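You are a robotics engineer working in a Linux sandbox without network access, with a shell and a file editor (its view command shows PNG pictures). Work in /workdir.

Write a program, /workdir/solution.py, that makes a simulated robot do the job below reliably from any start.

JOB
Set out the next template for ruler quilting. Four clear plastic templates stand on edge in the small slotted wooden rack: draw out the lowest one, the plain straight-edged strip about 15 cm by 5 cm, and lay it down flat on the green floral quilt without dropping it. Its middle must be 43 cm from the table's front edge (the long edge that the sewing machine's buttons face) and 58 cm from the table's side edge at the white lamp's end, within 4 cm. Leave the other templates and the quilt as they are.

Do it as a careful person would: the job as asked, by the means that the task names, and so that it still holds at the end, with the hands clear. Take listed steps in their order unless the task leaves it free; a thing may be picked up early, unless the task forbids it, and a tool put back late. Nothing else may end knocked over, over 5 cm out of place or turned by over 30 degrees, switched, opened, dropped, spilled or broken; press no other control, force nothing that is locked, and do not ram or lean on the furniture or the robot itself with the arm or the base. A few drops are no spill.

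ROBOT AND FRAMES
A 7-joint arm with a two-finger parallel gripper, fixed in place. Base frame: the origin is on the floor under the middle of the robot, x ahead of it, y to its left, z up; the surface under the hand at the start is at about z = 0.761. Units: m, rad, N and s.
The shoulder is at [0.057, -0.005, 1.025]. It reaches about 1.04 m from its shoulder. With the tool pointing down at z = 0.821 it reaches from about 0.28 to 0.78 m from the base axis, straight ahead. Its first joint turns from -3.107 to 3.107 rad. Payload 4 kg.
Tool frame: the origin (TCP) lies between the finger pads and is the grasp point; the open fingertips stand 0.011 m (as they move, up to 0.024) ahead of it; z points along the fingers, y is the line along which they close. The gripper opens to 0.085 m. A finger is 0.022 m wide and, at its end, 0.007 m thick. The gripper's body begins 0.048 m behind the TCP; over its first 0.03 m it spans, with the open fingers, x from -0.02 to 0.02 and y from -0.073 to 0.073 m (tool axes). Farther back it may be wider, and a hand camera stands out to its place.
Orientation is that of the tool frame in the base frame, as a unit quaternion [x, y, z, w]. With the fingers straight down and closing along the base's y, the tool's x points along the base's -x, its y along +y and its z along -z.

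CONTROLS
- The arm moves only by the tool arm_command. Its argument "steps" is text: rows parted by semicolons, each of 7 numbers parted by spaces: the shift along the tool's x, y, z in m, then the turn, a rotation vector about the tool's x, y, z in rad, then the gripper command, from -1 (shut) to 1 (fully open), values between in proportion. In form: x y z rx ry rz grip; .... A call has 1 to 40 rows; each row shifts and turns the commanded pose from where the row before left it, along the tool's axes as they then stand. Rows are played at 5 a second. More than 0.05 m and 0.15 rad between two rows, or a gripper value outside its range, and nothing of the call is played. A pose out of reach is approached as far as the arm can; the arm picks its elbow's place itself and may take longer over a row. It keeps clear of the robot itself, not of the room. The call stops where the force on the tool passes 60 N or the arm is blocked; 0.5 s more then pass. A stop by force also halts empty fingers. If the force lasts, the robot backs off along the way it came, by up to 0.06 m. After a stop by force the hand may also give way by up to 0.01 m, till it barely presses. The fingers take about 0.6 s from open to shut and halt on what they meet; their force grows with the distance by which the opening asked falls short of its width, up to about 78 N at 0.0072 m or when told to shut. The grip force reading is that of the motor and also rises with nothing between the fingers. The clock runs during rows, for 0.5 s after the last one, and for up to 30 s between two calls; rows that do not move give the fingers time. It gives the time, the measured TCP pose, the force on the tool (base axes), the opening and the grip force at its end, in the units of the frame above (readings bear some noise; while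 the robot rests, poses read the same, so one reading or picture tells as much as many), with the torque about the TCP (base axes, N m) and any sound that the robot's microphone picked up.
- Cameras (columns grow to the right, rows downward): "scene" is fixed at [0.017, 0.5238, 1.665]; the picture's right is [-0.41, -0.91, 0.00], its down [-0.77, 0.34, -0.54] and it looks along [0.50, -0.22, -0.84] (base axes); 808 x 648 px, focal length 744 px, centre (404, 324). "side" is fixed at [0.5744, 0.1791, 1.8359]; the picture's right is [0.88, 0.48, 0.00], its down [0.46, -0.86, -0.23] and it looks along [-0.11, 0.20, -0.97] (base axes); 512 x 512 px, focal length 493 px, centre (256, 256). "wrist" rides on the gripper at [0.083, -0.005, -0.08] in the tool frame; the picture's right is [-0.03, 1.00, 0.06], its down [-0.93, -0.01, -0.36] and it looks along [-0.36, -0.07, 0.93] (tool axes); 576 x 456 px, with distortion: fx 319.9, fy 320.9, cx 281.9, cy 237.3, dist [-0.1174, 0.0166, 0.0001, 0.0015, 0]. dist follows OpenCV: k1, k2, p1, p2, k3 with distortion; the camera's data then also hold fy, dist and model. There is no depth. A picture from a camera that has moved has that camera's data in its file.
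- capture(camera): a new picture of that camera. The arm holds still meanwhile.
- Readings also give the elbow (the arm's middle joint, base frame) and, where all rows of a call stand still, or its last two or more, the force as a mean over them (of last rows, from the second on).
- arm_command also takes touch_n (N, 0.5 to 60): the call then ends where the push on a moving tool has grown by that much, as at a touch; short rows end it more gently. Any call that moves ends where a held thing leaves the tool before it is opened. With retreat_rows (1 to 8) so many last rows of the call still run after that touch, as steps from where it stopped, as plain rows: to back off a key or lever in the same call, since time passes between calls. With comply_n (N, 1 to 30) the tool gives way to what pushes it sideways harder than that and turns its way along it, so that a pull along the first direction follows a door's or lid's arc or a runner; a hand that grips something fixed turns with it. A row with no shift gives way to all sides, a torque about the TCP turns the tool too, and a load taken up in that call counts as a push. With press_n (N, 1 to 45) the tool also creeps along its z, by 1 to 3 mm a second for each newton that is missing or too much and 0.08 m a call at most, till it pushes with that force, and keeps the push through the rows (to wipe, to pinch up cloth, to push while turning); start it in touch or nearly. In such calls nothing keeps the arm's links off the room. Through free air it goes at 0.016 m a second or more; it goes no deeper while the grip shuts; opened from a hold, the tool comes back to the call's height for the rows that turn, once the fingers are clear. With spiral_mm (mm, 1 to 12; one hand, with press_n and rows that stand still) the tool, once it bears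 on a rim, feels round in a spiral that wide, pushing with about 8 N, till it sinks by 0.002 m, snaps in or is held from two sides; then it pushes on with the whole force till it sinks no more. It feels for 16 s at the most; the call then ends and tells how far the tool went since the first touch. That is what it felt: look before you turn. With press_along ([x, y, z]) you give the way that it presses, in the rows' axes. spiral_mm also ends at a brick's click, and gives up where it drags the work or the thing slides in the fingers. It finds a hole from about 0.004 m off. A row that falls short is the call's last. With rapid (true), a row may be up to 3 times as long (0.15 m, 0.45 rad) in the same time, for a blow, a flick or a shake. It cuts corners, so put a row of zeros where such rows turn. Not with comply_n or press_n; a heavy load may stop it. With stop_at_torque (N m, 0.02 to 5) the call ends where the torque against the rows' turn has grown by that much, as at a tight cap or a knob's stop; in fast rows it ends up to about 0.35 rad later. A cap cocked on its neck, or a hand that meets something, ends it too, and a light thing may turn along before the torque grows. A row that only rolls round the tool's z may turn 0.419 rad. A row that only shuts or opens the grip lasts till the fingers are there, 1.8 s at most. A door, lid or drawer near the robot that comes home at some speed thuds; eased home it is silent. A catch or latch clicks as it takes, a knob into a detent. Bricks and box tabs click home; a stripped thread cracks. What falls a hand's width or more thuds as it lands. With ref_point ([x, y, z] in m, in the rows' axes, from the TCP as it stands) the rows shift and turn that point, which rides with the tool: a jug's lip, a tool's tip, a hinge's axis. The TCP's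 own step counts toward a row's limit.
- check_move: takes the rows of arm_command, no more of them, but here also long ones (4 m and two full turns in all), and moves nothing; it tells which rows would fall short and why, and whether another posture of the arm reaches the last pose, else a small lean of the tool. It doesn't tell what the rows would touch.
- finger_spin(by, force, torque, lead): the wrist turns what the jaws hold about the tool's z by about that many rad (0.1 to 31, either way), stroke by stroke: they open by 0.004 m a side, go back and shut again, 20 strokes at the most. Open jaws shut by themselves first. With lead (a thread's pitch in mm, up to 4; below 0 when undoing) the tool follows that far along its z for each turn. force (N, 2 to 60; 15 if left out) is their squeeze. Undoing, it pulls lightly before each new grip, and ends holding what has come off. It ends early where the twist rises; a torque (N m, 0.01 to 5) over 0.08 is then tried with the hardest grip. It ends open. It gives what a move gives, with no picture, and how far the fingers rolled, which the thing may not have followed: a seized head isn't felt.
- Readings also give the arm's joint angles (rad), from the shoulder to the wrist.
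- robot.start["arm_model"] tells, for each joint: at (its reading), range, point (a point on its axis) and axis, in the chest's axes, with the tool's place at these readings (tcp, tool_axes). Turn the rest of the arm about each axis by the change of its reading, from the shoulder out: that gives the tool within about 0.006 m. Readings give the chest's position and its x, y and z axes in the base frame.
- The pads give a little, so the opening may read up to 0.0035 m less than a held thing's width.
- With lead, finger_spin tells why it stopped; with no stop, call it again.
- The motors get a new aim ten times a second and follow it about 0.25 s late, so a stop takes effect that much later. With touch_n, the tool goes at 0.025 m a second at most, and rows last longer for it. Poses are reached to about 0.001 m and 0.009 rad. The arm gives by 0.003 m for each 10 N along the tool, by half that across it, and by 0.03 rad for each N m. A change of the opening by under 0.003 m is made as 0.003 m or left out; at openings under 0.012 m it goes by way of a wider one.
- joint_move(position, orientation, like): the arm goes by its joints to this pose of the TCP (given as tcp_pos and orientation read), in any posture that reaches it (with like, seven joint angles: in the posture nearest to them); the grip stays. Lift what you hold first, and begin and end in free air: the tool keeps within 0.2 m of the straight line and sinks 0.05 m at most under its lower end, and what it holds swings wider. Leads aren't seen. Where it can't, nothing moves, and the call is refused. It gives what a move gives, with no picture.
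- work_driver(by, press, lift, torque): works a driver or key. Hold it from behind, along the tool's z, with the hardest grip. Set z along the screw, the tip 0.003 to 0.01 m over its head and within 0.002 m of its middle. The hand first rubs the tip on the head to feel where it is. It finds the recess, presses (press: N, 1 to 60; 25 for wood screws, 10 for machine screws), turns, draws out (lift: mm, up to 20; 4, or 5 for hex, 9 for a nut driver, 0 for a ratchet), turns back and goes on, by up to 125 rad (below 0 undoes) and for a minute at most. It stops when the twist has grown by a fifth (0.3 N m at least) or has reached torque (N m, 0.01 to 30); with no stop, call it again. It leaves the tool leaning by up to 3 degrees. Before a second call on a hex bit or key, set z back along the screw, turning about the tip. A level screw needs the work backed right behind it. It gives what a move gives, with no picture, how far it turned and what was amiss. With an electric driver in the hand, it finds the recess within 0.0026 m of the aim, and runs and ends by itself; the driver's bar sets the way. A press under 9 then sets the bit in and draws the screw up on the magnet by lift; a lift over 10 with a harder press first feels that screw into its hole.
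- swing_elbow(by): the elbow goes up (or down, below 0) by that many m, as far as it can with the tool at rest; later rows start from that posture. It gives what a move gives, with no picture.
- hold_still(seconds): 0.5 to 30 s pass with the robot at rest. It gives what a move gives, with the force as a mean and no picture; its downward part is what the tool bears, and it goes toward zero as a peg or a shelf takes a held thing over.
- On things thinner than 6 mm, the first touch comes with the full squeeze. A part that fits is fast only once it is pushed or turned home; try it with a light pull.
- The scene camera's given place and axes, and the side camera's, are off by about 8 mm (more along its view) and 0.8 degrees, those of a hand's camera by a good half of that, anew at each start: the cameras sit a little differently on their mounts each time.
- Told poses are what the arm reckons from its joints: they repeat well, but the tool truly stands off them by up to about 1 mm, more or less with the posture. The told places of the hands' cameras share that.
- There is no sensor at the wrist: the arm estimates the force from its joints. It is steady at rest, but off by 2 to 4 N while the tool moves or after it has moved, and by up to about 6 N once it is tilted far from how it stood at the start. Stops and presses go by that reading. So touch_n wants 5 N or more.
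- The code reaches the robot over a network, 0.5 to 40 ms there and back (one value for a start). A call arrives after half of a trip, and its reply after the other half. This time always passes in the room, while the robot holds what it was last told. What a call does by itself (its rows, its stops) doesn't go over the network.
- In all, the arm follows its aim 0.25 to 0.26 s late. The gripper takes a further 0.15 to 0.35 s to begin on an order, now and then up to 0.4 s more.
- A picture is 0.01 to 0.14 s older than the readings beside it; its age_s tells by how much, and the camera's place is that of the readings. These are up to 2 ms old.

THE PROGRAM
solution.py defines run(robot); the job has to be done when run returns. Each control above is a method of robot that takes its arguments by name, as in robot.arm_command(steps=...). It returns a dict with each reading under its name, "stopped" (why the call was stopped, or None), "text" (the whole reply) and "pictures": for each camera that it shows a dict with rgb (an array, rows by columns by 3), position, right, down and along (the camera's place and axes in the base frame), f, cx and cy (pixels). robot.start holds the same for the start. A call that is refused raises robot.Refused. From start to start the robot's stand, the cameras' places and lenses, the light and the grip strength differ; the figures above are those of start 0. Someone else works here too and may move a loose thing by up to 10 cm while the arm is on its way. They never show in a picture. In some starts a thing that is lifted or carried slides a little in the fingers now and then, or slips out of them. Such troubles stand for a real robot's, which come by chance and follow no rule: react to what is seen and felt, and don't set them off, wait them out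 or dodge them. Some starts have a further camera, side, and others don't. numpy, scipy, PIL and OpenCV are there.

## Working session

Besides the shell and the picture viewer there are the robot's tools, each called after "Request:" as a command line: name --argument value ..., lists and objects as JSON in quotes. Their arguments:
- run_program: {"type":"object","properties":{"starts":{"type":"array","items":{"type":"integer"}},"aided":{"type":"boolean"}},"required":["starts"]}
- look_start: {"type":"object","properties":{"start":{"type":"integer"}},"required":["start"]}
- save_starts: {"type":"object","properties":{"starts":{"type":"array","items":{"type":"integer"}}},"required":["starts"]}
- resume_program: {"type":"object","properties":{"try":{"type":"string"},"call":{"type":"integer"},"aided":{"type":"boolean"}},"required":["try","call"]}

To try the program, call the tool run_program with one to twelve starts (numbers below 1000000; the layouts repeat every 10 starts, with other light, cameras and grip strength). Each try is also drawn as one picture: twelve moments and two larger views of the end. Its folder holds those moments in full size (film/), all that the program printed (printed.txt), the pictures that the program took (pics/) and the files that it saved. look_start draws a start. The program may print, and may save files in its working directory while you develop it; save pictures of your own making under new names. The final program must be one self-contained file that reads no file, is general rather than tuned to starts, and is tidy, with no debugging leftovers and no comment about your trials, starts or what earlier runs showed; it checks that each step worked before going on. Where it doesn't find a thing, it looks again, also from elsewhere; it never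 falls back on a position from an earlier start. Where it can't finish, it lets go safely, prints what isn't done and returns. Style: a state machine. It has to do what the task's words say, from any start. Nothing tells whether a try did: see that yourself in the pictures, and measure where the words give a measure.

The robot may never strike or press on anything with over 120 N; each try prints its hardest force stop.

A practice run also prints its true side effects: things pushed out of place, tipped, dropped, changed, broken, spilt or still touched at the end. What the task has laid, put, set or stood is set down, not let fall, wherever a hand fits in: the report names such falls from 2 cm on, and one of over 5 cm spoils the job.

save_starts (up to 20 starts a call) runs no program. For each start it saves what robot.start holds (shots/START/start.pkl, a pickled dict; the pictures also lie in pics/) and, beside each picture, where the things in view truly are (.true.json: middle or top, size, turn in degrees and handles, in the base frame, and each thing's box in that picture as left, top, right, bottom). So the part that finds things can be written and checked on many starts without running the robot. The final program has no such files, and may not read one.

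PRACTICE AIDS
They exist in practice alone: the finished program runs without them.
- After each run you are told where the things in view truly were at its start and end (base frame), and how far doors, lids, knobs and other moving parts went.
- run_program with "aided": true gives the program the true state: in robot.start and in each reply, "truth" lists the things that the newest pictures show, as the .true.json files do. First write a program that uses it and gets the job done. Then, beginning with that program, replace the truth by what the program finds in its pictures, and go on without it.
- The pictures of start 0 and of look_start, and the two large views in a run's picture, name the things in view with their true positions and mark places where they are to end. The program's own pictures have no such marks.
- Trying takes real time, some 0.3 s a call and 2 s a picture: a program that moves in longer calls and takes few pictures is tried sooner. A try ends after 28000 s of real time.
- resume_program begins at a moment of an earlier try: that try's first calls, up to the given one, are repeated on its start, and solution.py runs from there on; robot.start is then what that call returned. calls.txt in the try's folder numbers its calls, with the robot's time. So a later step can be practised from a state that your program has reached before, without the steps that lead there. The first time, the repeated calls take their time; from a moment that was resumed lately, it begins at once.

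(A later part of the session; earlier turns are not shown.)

View /workdir/dev/m_scene0.png

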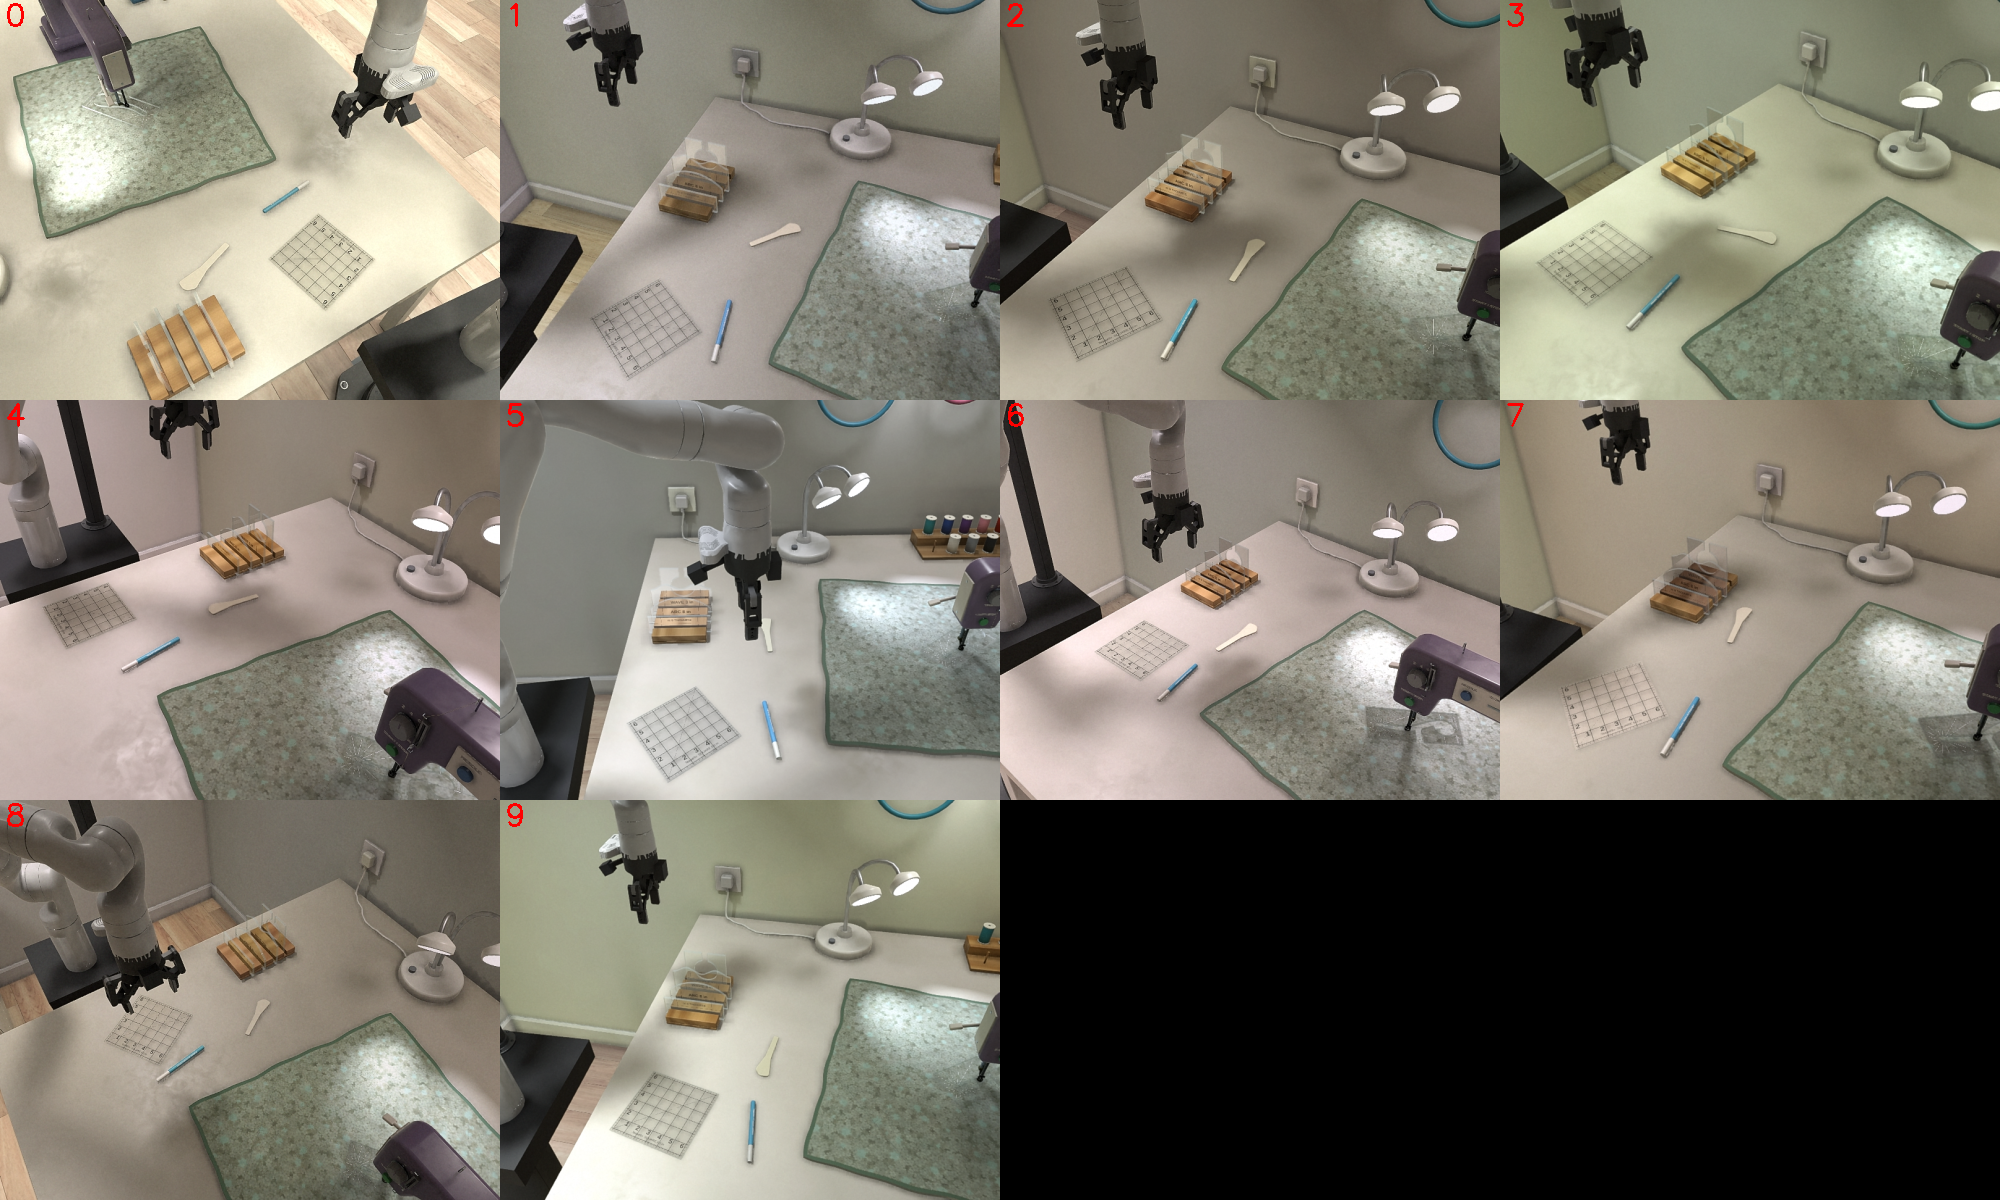

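View /workdir/dev/m_side0.png

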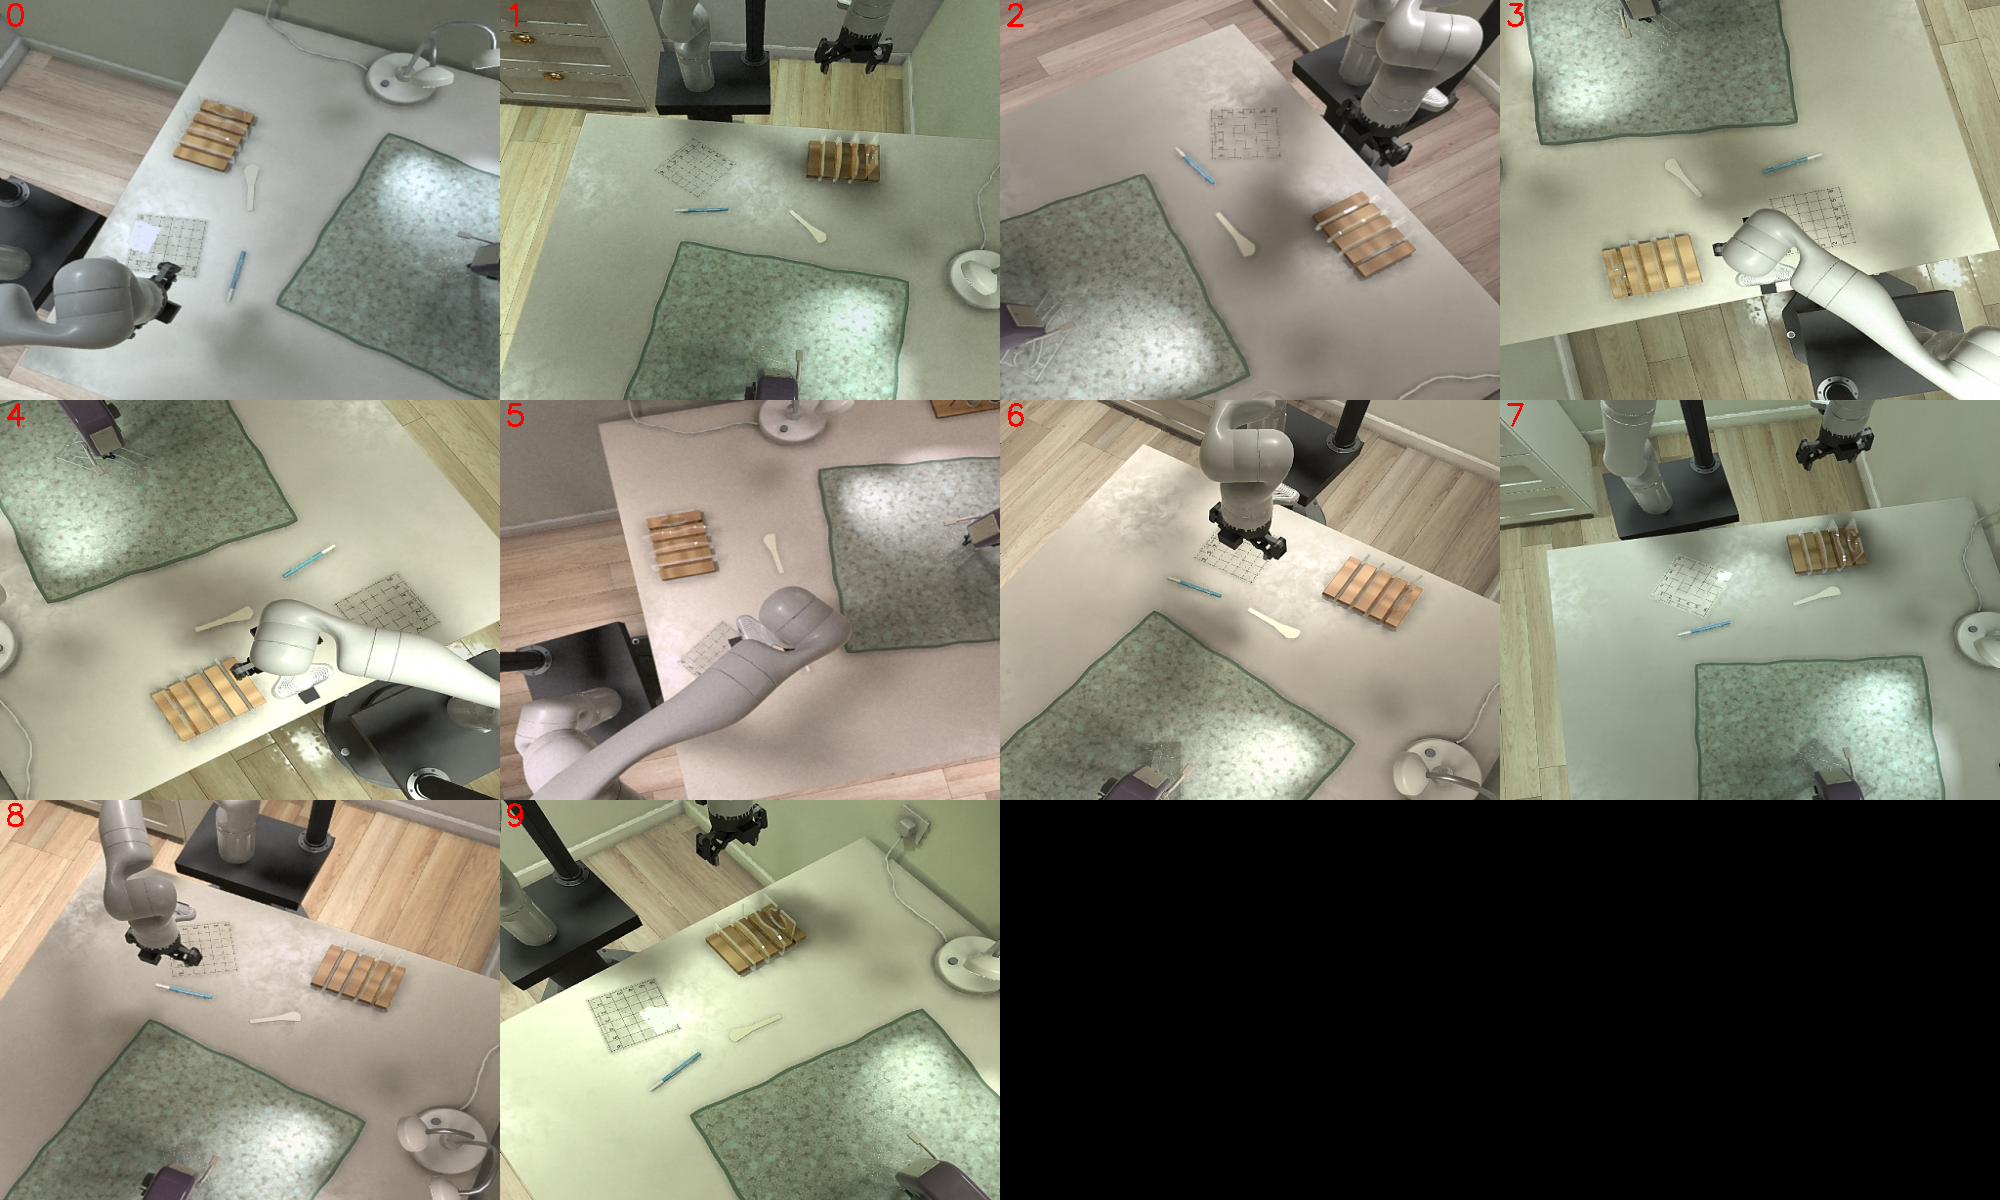

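View /workdir/dev/m_scene1.png

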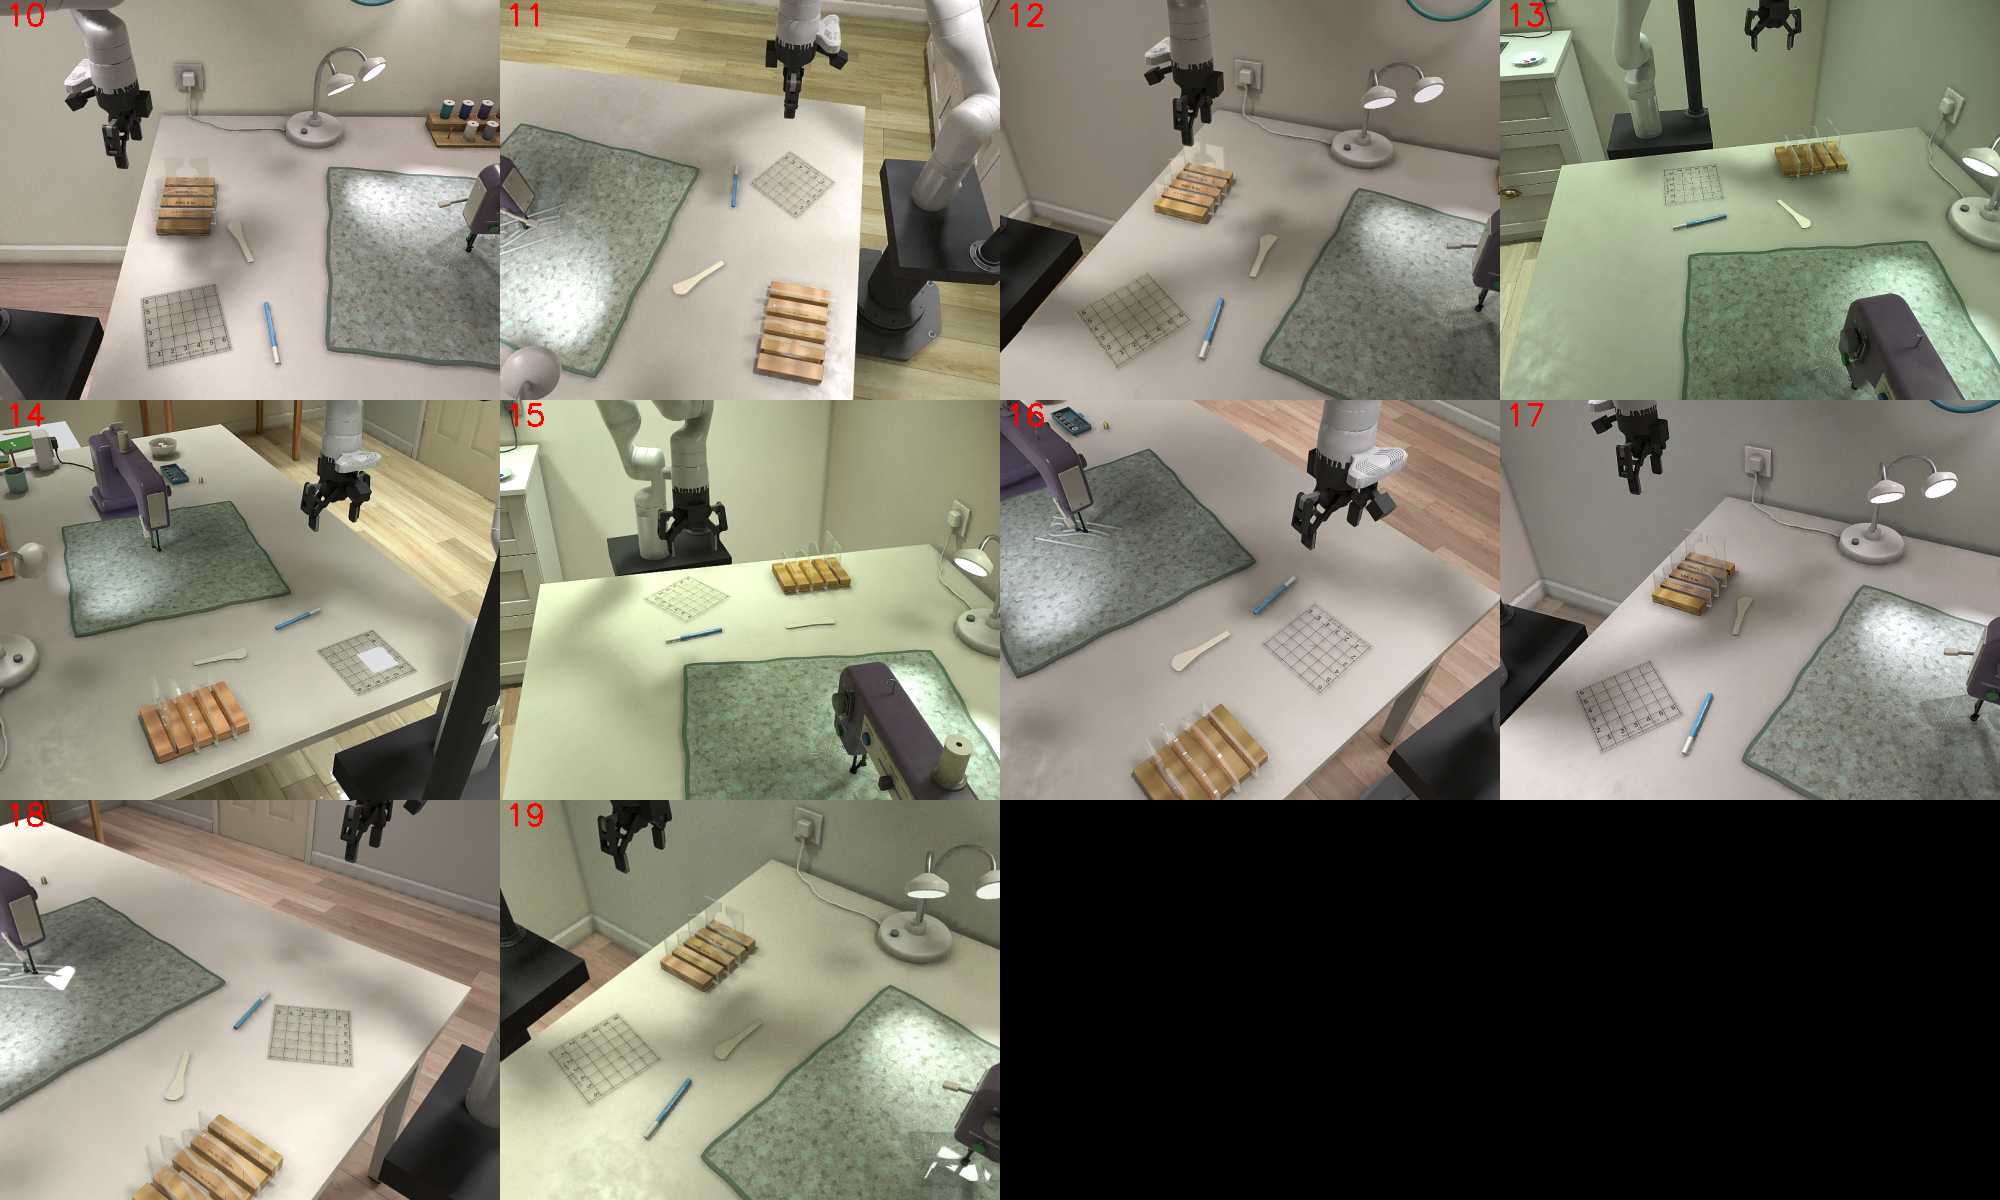

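View /workdir/dev/m_wrist0.png

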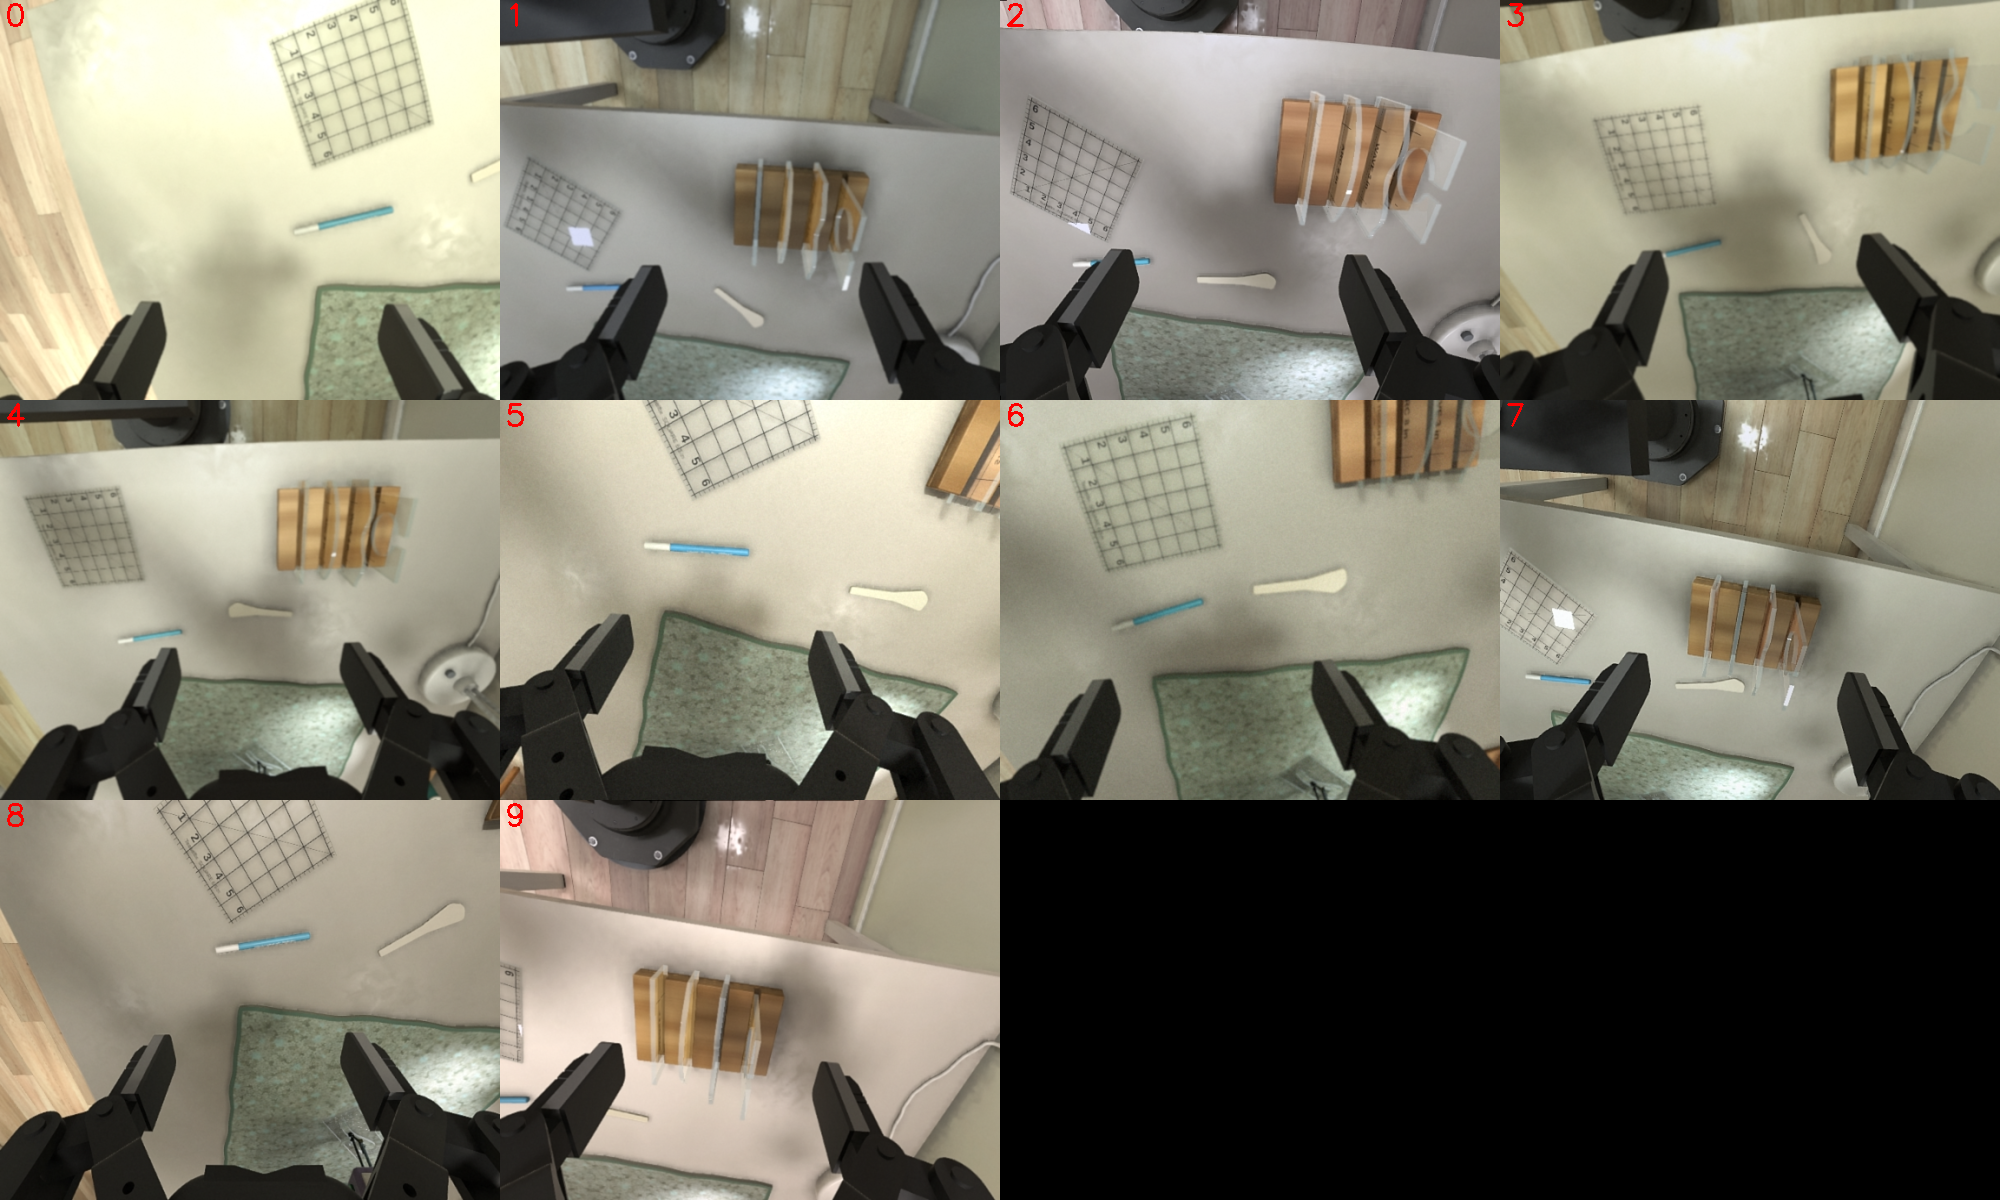

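```bash
cd /workdir; python3 -c "
import json,pickle,glob
for i in range(20):
    d={}
    for f in glob.glob(f'shots/{i}/pics/*.true.json'):
        for t in json.load(open(f))['things']: d[t['name']]=t
    s=pickle.load(open(f'shots/{i}/start.pkl','rb'))
    t=d.get('straight template'); q=d.get('floral quilt')
    print(i,t and (t['centre'],t['size'],t['yaw'],t['tilt'],t['foot_top_z']),q['centre'],q['own_corners'][0],s['tcp_pos'],s['orientation'],[k for k in d if k not in('straight template','floral quilt','marker cap','fabric marker','square ruler')])
"
```

```text
0 ([0.292, 0.483, 0.794], [0.152, 0.05, 0.006], -174.0, 90, [0.769, 0.819]) [0.926, 0.461, 0.763] [0.637, 0.182, 0.764] [0.4485, 0.1011, 1.0505] [-0.002, 1.0, -0.001, 0.001] []
1 ([0.409, 0.343, 0.799], [0.152, 0.05, 0.006], 174.0, 90, [0.774, 0.824]) [1.024, 0.19, 0.768] [0.683, -0.023, 0.769] [0.2869, 0.3591, 1.0753] [0.0, 1.0, 0.001, 0.0] ['arc template', 'wave template', 'circle template', 'template rack']
2 ([0.377, 0.357, 0.797], [0.152, 0.05, 0.006], 178.0, 90, [0.772, 0.822]) [1.001, 0.245, 0.766] [0.675, 0.01, 0.767] [0.345, 0.2871, 1.0388] [0.001, 1.0, -0.001, 0.0] ['arc template', 'wave template', 'circle template', 'template rack', 'seam creaser']
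3 ([0.347, 0.44, 0.794], [0.152, 0.05, 0.006], -177.0, 90, [0.769, 0.819]) [0.979, 0.389, 0.764] [0.677, 0.124, 0.765] [0.3616, 0.2741, 1.0633] [0.001, 1.0, 0.0, 0.0] ['arc template', 'wave template', 'template rack', 'circle template', 'seam creaser']
4 ([0.341, 0.384, 0.785], [0.152, 0.05, 0.006], -179.0, 90, [0.76, 0.81]) [0.97, 0.307, 0.755] [0.658, 0.054, 0.756] [0.3452, 0.304, 1.0844] [-0.001, 1.0, 0.0, 0.0] ['arc template', 'wave template', 'circle template', 'template rack', 'seam creaser']
5 ([0.373, 0.319, 0.788], [0.152, 0.05, 0.006], 173.0, 90, [0.763, 0.813]) [0.986, 0.16, 0.758] [0.643, -0.049, 0.759] [0.5027, 0.0521, 1.005] [0.001, 1.0, 0.0, 0.001] ['seam creaser', 'arc template', 'wave template', 'template rack', 'circle template']
6 ([0.333, 0.455, 0.783], [0.152, 0.05, 0.006], -174.0, 90, [0.758, 0.808]) [0.967, 0.431, 0.753] [0.677, 0.153, 0.754] [0.4731, 0.2673, 1.0319] [0.0, 1.0, 0.0, 0.0] ['seam creaser', 'arc template', 'wave template', 'template rack', 'circle template']
7 ([0.36, 0.344, 0.802], [0.152, 0.05, 0.006], 175.0, 90, [0.777, 0.827]) [0.978, 0.2, 0.771] [0.641, -0.018, 0.772] [0.2202, 0.4036, 1.0588] [0.0, 1.0, 0.0, 0.0] ['circle template', 'wave template', 'arc template', 'template rack', 'seam creaser']
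8 ([0.34, 0.378, 0.795], [0.152, 0.05, 0.006], -180.0, 90, [0.77, 0.82]) [0.968, 0.291, 0.764] [0.652, 0.043, 0.765] [0.529, 0.0664, 1.0286] [0.001, 1.0, 0.001, 0.001] ['seam creaser']
9 ([0.407, 0.317, 0.785], [0.152, 0.05, 0.006], 177.0, 90, [0.76, 0.81]) [1.03, 0.2, 0.755] [0.702, -0.032, 0.756] [0.2951, 0.4131, 1.0036] [0.001, 1.0, 0.0, 0.0] ['circle template', 'wave template', 'arc template', 'template rack', 'daylight lamp plug', 'seam creaser']
10 ([0.293, 0.483, 0.794], [0.152, 0.05, 0.006], -174.0, 90, [0.769, 0.819]) [0.926, 0.461, 0.763] [0.637, 0.182, 0.764] [0.2282, 0.3999, 1.0515] [0.0, 1.0, 0.001, 0.001] ['arc template', 'wave template', 'circle template', 'template rack', 'seam creaser']
11 ([0.409, 0.343, 0.799], [0.152, 0.05, 0.006], 174.0, 90, [0.774, 0.824]) [1.024, 0.19, 0.768] [0.683, -0.023, 0.769] [0.4595, 0.0287, 1.0819] [0.001, 1.0, 0.0, 0.001] []
12 ([0.377, 0.357, 0.797], [0.152, 0.05, 0.006], 178.0, 90, [0.772, 0.822]) [1.001, 0.245, 0.766] [0.675, 0.01, 0.767] [0.4517, 0.302, 1.0341] [0.0, 1.0, 0.0, 0.0] ['arc template', 'wave template', 'circle template', 'template rack', 'seam creaser']
13 ([0.347, 0.44, 0.794], [0.152, 0.05, 0.006], -177.0, 90, [0.769, 0.819]) [0.979, 0.389, 0.764] [0.677, 0.124, 0.765] [0.2456, 0.3886, 1.0846] [0.0, 1.0, 0.0, 0.0] ['arc template', 'wave template', 'circle template', 'template rack']
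14 ([0.341, 0.384, 0.785], [0.152, 0.05, 0.006], -179.0, 90, [0.76, 0.81]) [0.97, 0.307, 0.755] [0.658, 0.054, 0.756] [0.4536, 0.0756, 1.0829] [0.0, 1.0, 0.0, 0.0] ['seam creaser']
15 ([0.373, 0.319, 0.788], [0.152, 0.05, 0.006], 173.0, 90, [0.763, 0.813]) [0.986, 0.16, 0.758] [0.643, -0.049, 0.759] [0.5434, 0.0094, 0.9959] [0.0, 1.0, 0.0, 0.0] ['seam creaser', 'arc template']
16 ([0.333, 0.455, 0.783], [0.152, 0.05, 0.006], -174.0, 90, [0.758, 0.808]) [0.967, 0.431, 0.753] [0.677, 0.153, 0.754] [0.4179, 0.1919, 1.0651] [-0.001, 1.0, 0.0, 0.0] ['seam creaser', 'arc template', 'wave template']
17 ([0.36, 0.344, 0.802], [0.152, 0.05, 0.006], 175.0, 90, [0.777, 0.827]) [0.978, 0.2, 0.771] [0.641, -0.018, 0.772] [0.3137, 0.3362, 1.0854] [0.0, 1.0, 0.0, 0.0] ['arc template', 'wave template', 'circle template', 'template rack', 'seam creaser']
18 ([0.34, 0.378, 0.795], [0.152, 0.05, 0.006], -180.0, 90, [0.77, 0.82]) [0.968, 0.291, 0.764] [0.652, 0.043, 0.765] [0.4436, -0.1207, 1.0853] [0.001, 1.0, -0.001, 0.0] []
19 ([0.407, 0.317, 0.785], [0.152, 0.05, 0.006], 177.0, 90, [0.76, 0.81]) [1.03, 0.2, 0.755] [0.702, -0.032, 0.756] [0.3974, 0.2305, 1.0951] [0.0, 1.0, 0.0, 0.0] ['arc template', 'wave template', 'circle template', 'template rack', 'seam creaser']
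```

```bash
cd /workdir; python3 -c "
import json,pickle,glob
for i in [2,9]:
    d={}
    for f in glob.glob(f'shots/{i}/pics/*.true.json'):
        for t in json.load(open(f))['things']: d[t['name']]=t
    for t in d.values(): print(t)
import cv2,numpy as np
a=cv2.imread('shots/2/pics/000_wrist.png')[80:300,300:560]
b=cv2.imread('shots/10/pics/000_scene.png')[230:400,200:400]
c=cv2.imread('shots/4/pics/000_scene.png')[150:320,300:500]
cv2.imwrite('dev/a.png',np.hstack([cv2.resize(x,(650,550),interpolation=cv2.INTER_CUBIC) for x in (a,b,c)]))
"
```

```text
{'name': 'straight template', 'centre': [0.377, 0.357, 0.797], 'size': [0.152, 0.05, 0.006], 'yaw': 178.0, 'tilt': 90, 'foot_top_z': [0.772, 0.822], 'box': [237, 287, 331, 347]}
{'name': 'floral quilt', 'centre': [1.001, 0.245, 0.766], 'corners': [[0.766, 0.571, 0.767], [0.675, 0.01, 0.767], [1.236, -0.08, 0.767], [1.326, 0.48, 0.767]], 'top_z': 0.768, 'own_corners': [[0.675, 0.01, 0.767], [1.236, -0.08, 0.767], [1.326, 0.48, 0.767], [0.766, 0.571, 0.767]], 'lies_open': 1.0, 'box': [358, 321, 808, 648]}
{'name': 'arc template', 'centre': [0.378, 0.397, 0.809], 'size': [0.15, 0.075, 0.006], 'yaw': -2.0, 'tilt': 90, 'foot_top_z': [0.772, 0.847], 'box': [255, 270, 345, 331]}
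{'name': 'wave template', 'centre': [0.38, 0.437, 0.816], 'size': [0.152, 0.088, 0.006], 'yaw': -2.0, 'tilt': 90, 'foot_top_z': [0.772, 0.86], 'box': [268, 244, 359, 316]}
{'name': 'circle template', 'centre': [0.381, 0.477, 0.827], 'size': [0.11, 0.11, 0.006], 'yaw': -2.0, 'tilt': 90, 'foot_top_z': [0.772, 0.882], 'box': [292, 217, 360, 291]}
{'name': 'template rack', 'centre': [0.379, 0.417, 0.777], 'size': [0.13, 0.19, 0.026], 'yaw': -2.0, 'tilt': 0, 'foot_top_z': [0.764, 0.79], 'box': [234, 259, 375, 361]}
{'name': 'seam creaser', 'centre': [0.601, 0.265, 0.766], 'size': [0.137, 0.036, 0.005], 'yaw': 91.0, 'tilt': 0, 'foot_top_z': [0.764, 0.768], 'box': [370, 387, 429, 458]}
{'name': 'square ruler', 'centre': [0.417, 0.029, 0.765], 'size': [0.164, 0.164, 0.003], 'yaw': 59.0, 'tilt': 0, 'foot_top_z': [0.764, 0.767], 'box': [76, 431, 264, 587]}
{'name': 'fabric marker', 'centre': [0.569, 0.055, 0.769], 'size': [0.01, 0.01, 0.132], 'yaw': 6.0, 'tilt': 90, 'foot_top_z': [0.762, 0.776], 'box': [274, 484, 319, 557]}
{'name': 'straight template', 'centre': [0.407, 0.317, 0.785], 'size': [0.152, 0.05, 0.006], 'yaw': 177.0, 'tilt': 90, 'foot_top_z': [0.76, 0.81], 'box': [264, 318, 363, 357]}
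{'name': 'floral quilt', 'centre': [1.03, 0.2, 0.755], 'corners': [[0.798, 0.528, 0.756], [0.702, -0.032, 0.756], [1.262, -0.128, 0.756], [1.358, 0.432, 0.756]], 'top_z': 0.756, 'own_corners': [[0.702, -0.032, 0.756], [1.262, -0.128, 0.756], [1.358, 0.432, 0.756], [0.798, 0.528, 0.756]], 'lies_open': 1.0, 'box': [490, 289, 808, 648]}
{'name': 'circle template', 'centre': [0.413, 0.437, 0.815], 'size': [0.11, 0.11, 0.006], 'yaw': -3.0, 'tilt': 90, 'foot_top_z': [0.76, 0.87], 'box': [297, 244, 366, 284]}
{'name': 'wave template', 'centre': [0.411, 0.397, 0.804], 'size': [0.152, 0.088, 0.006], 'yaw': -3.0, 'tilt': 90, 'foot_top_z': [0.76, 0.848], 'box': [279, 270, 374, 323]}
{'name': 'arc template', 'centre': [0.409, 0.357, 0.798], 'size': [0.15, 0.075, 0.006], 'yaw': -3.0, 'tilt': 90, 'foot_top_z': [0.76, 0.835], 'box': [274, 295, 368, 340]}
{'name': 'template rack', 'centre': [0.41, 0.377, 0.765], 'size': [0.13, 0.19, 0.026], 'yaw': -3.0, 'tilt': 0, 'foot_top_z': [0.752, 0.778], 'box': [267, 279, 377, 373]}
{'name': 'daylight lamp plug', 'centre': [0.401, 0.826, 0.882], 'size': [0.036, 0.04, 0.043], 'yaw': -3.0, 'tilt': 90, 'foot_top_z': [0.862, 0.902], 'box': [357, 120, 377, 149]}
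{'name': 'seam creaser', 'centre': [0.609, 0.214, 0.755], 'size': [0.127, 0.034, 0.005], 'yaw': -101.0, 'tilt': 180, 'foot_top_z': [0.752, 0.757], 'box': [414, 383, 451, 448]}
```

View /workdir/dev/a.png

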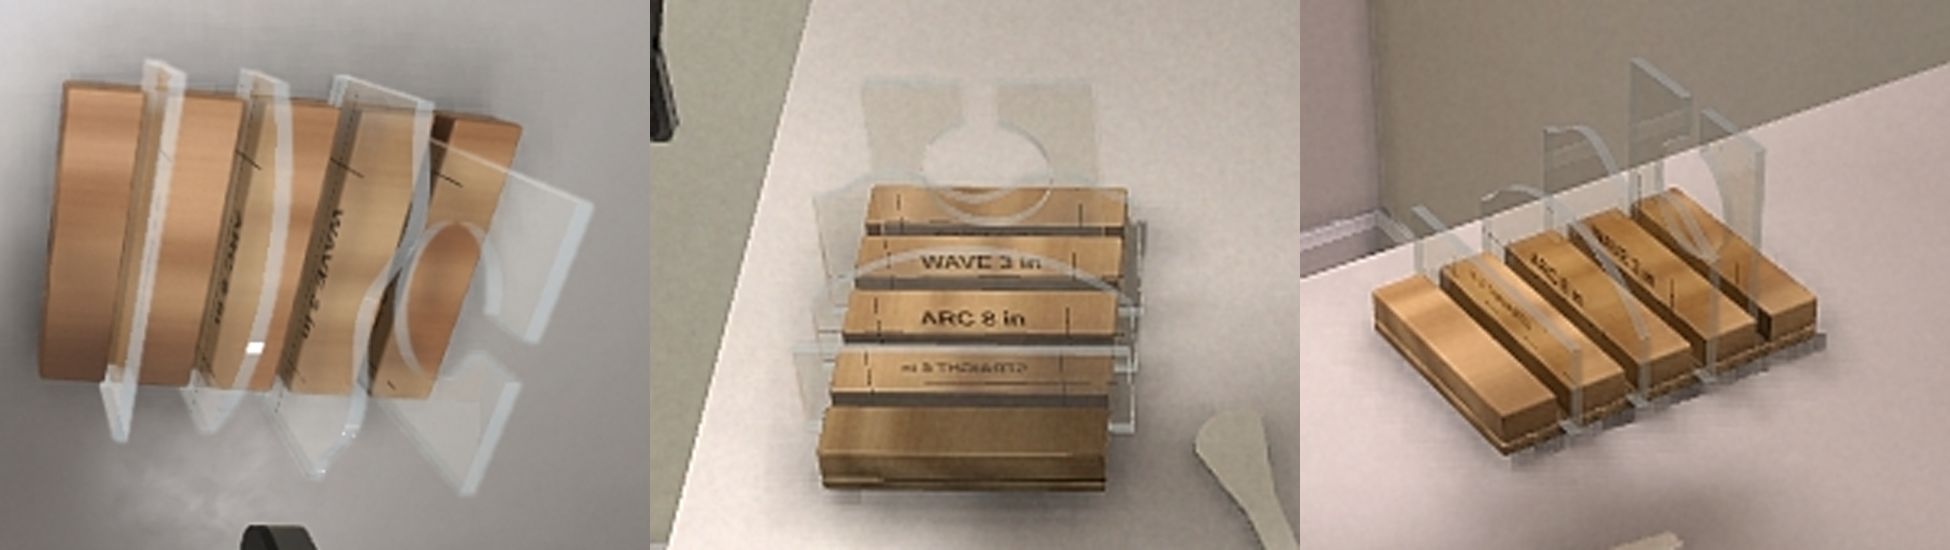

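Request:
look_start --start 1

```text
time: 0.0
tcp_pos: [0.2869, 0.3591, 1.0753]
orientation: [0.0, 1.0, 0.001, 0.0]
force: [0.0, 0.0, 0.0]
wrist_torque: [0.0, 0.0, 0.0]
finger_gap: 0.0852
finger_force: 0.1
joint angles: [0.97, 0.274, -0.047, 1.44, 0.012, 1.426, 2.126]
elbow: [0.1289, 0.0908, 1.4301]
chest position: [-0.0001, -0.0001, 1.025]
chest axes: [[1.0, 0.0, 0.0], [0.0, 1.0, 0.0], [0.0, 0.0, 1.0]]
pictures: runs/002_start1/pics/000_scene.png, runs/002_start1/pics/000_wrist.png, runs/002_start1/pics/000_side.png
```

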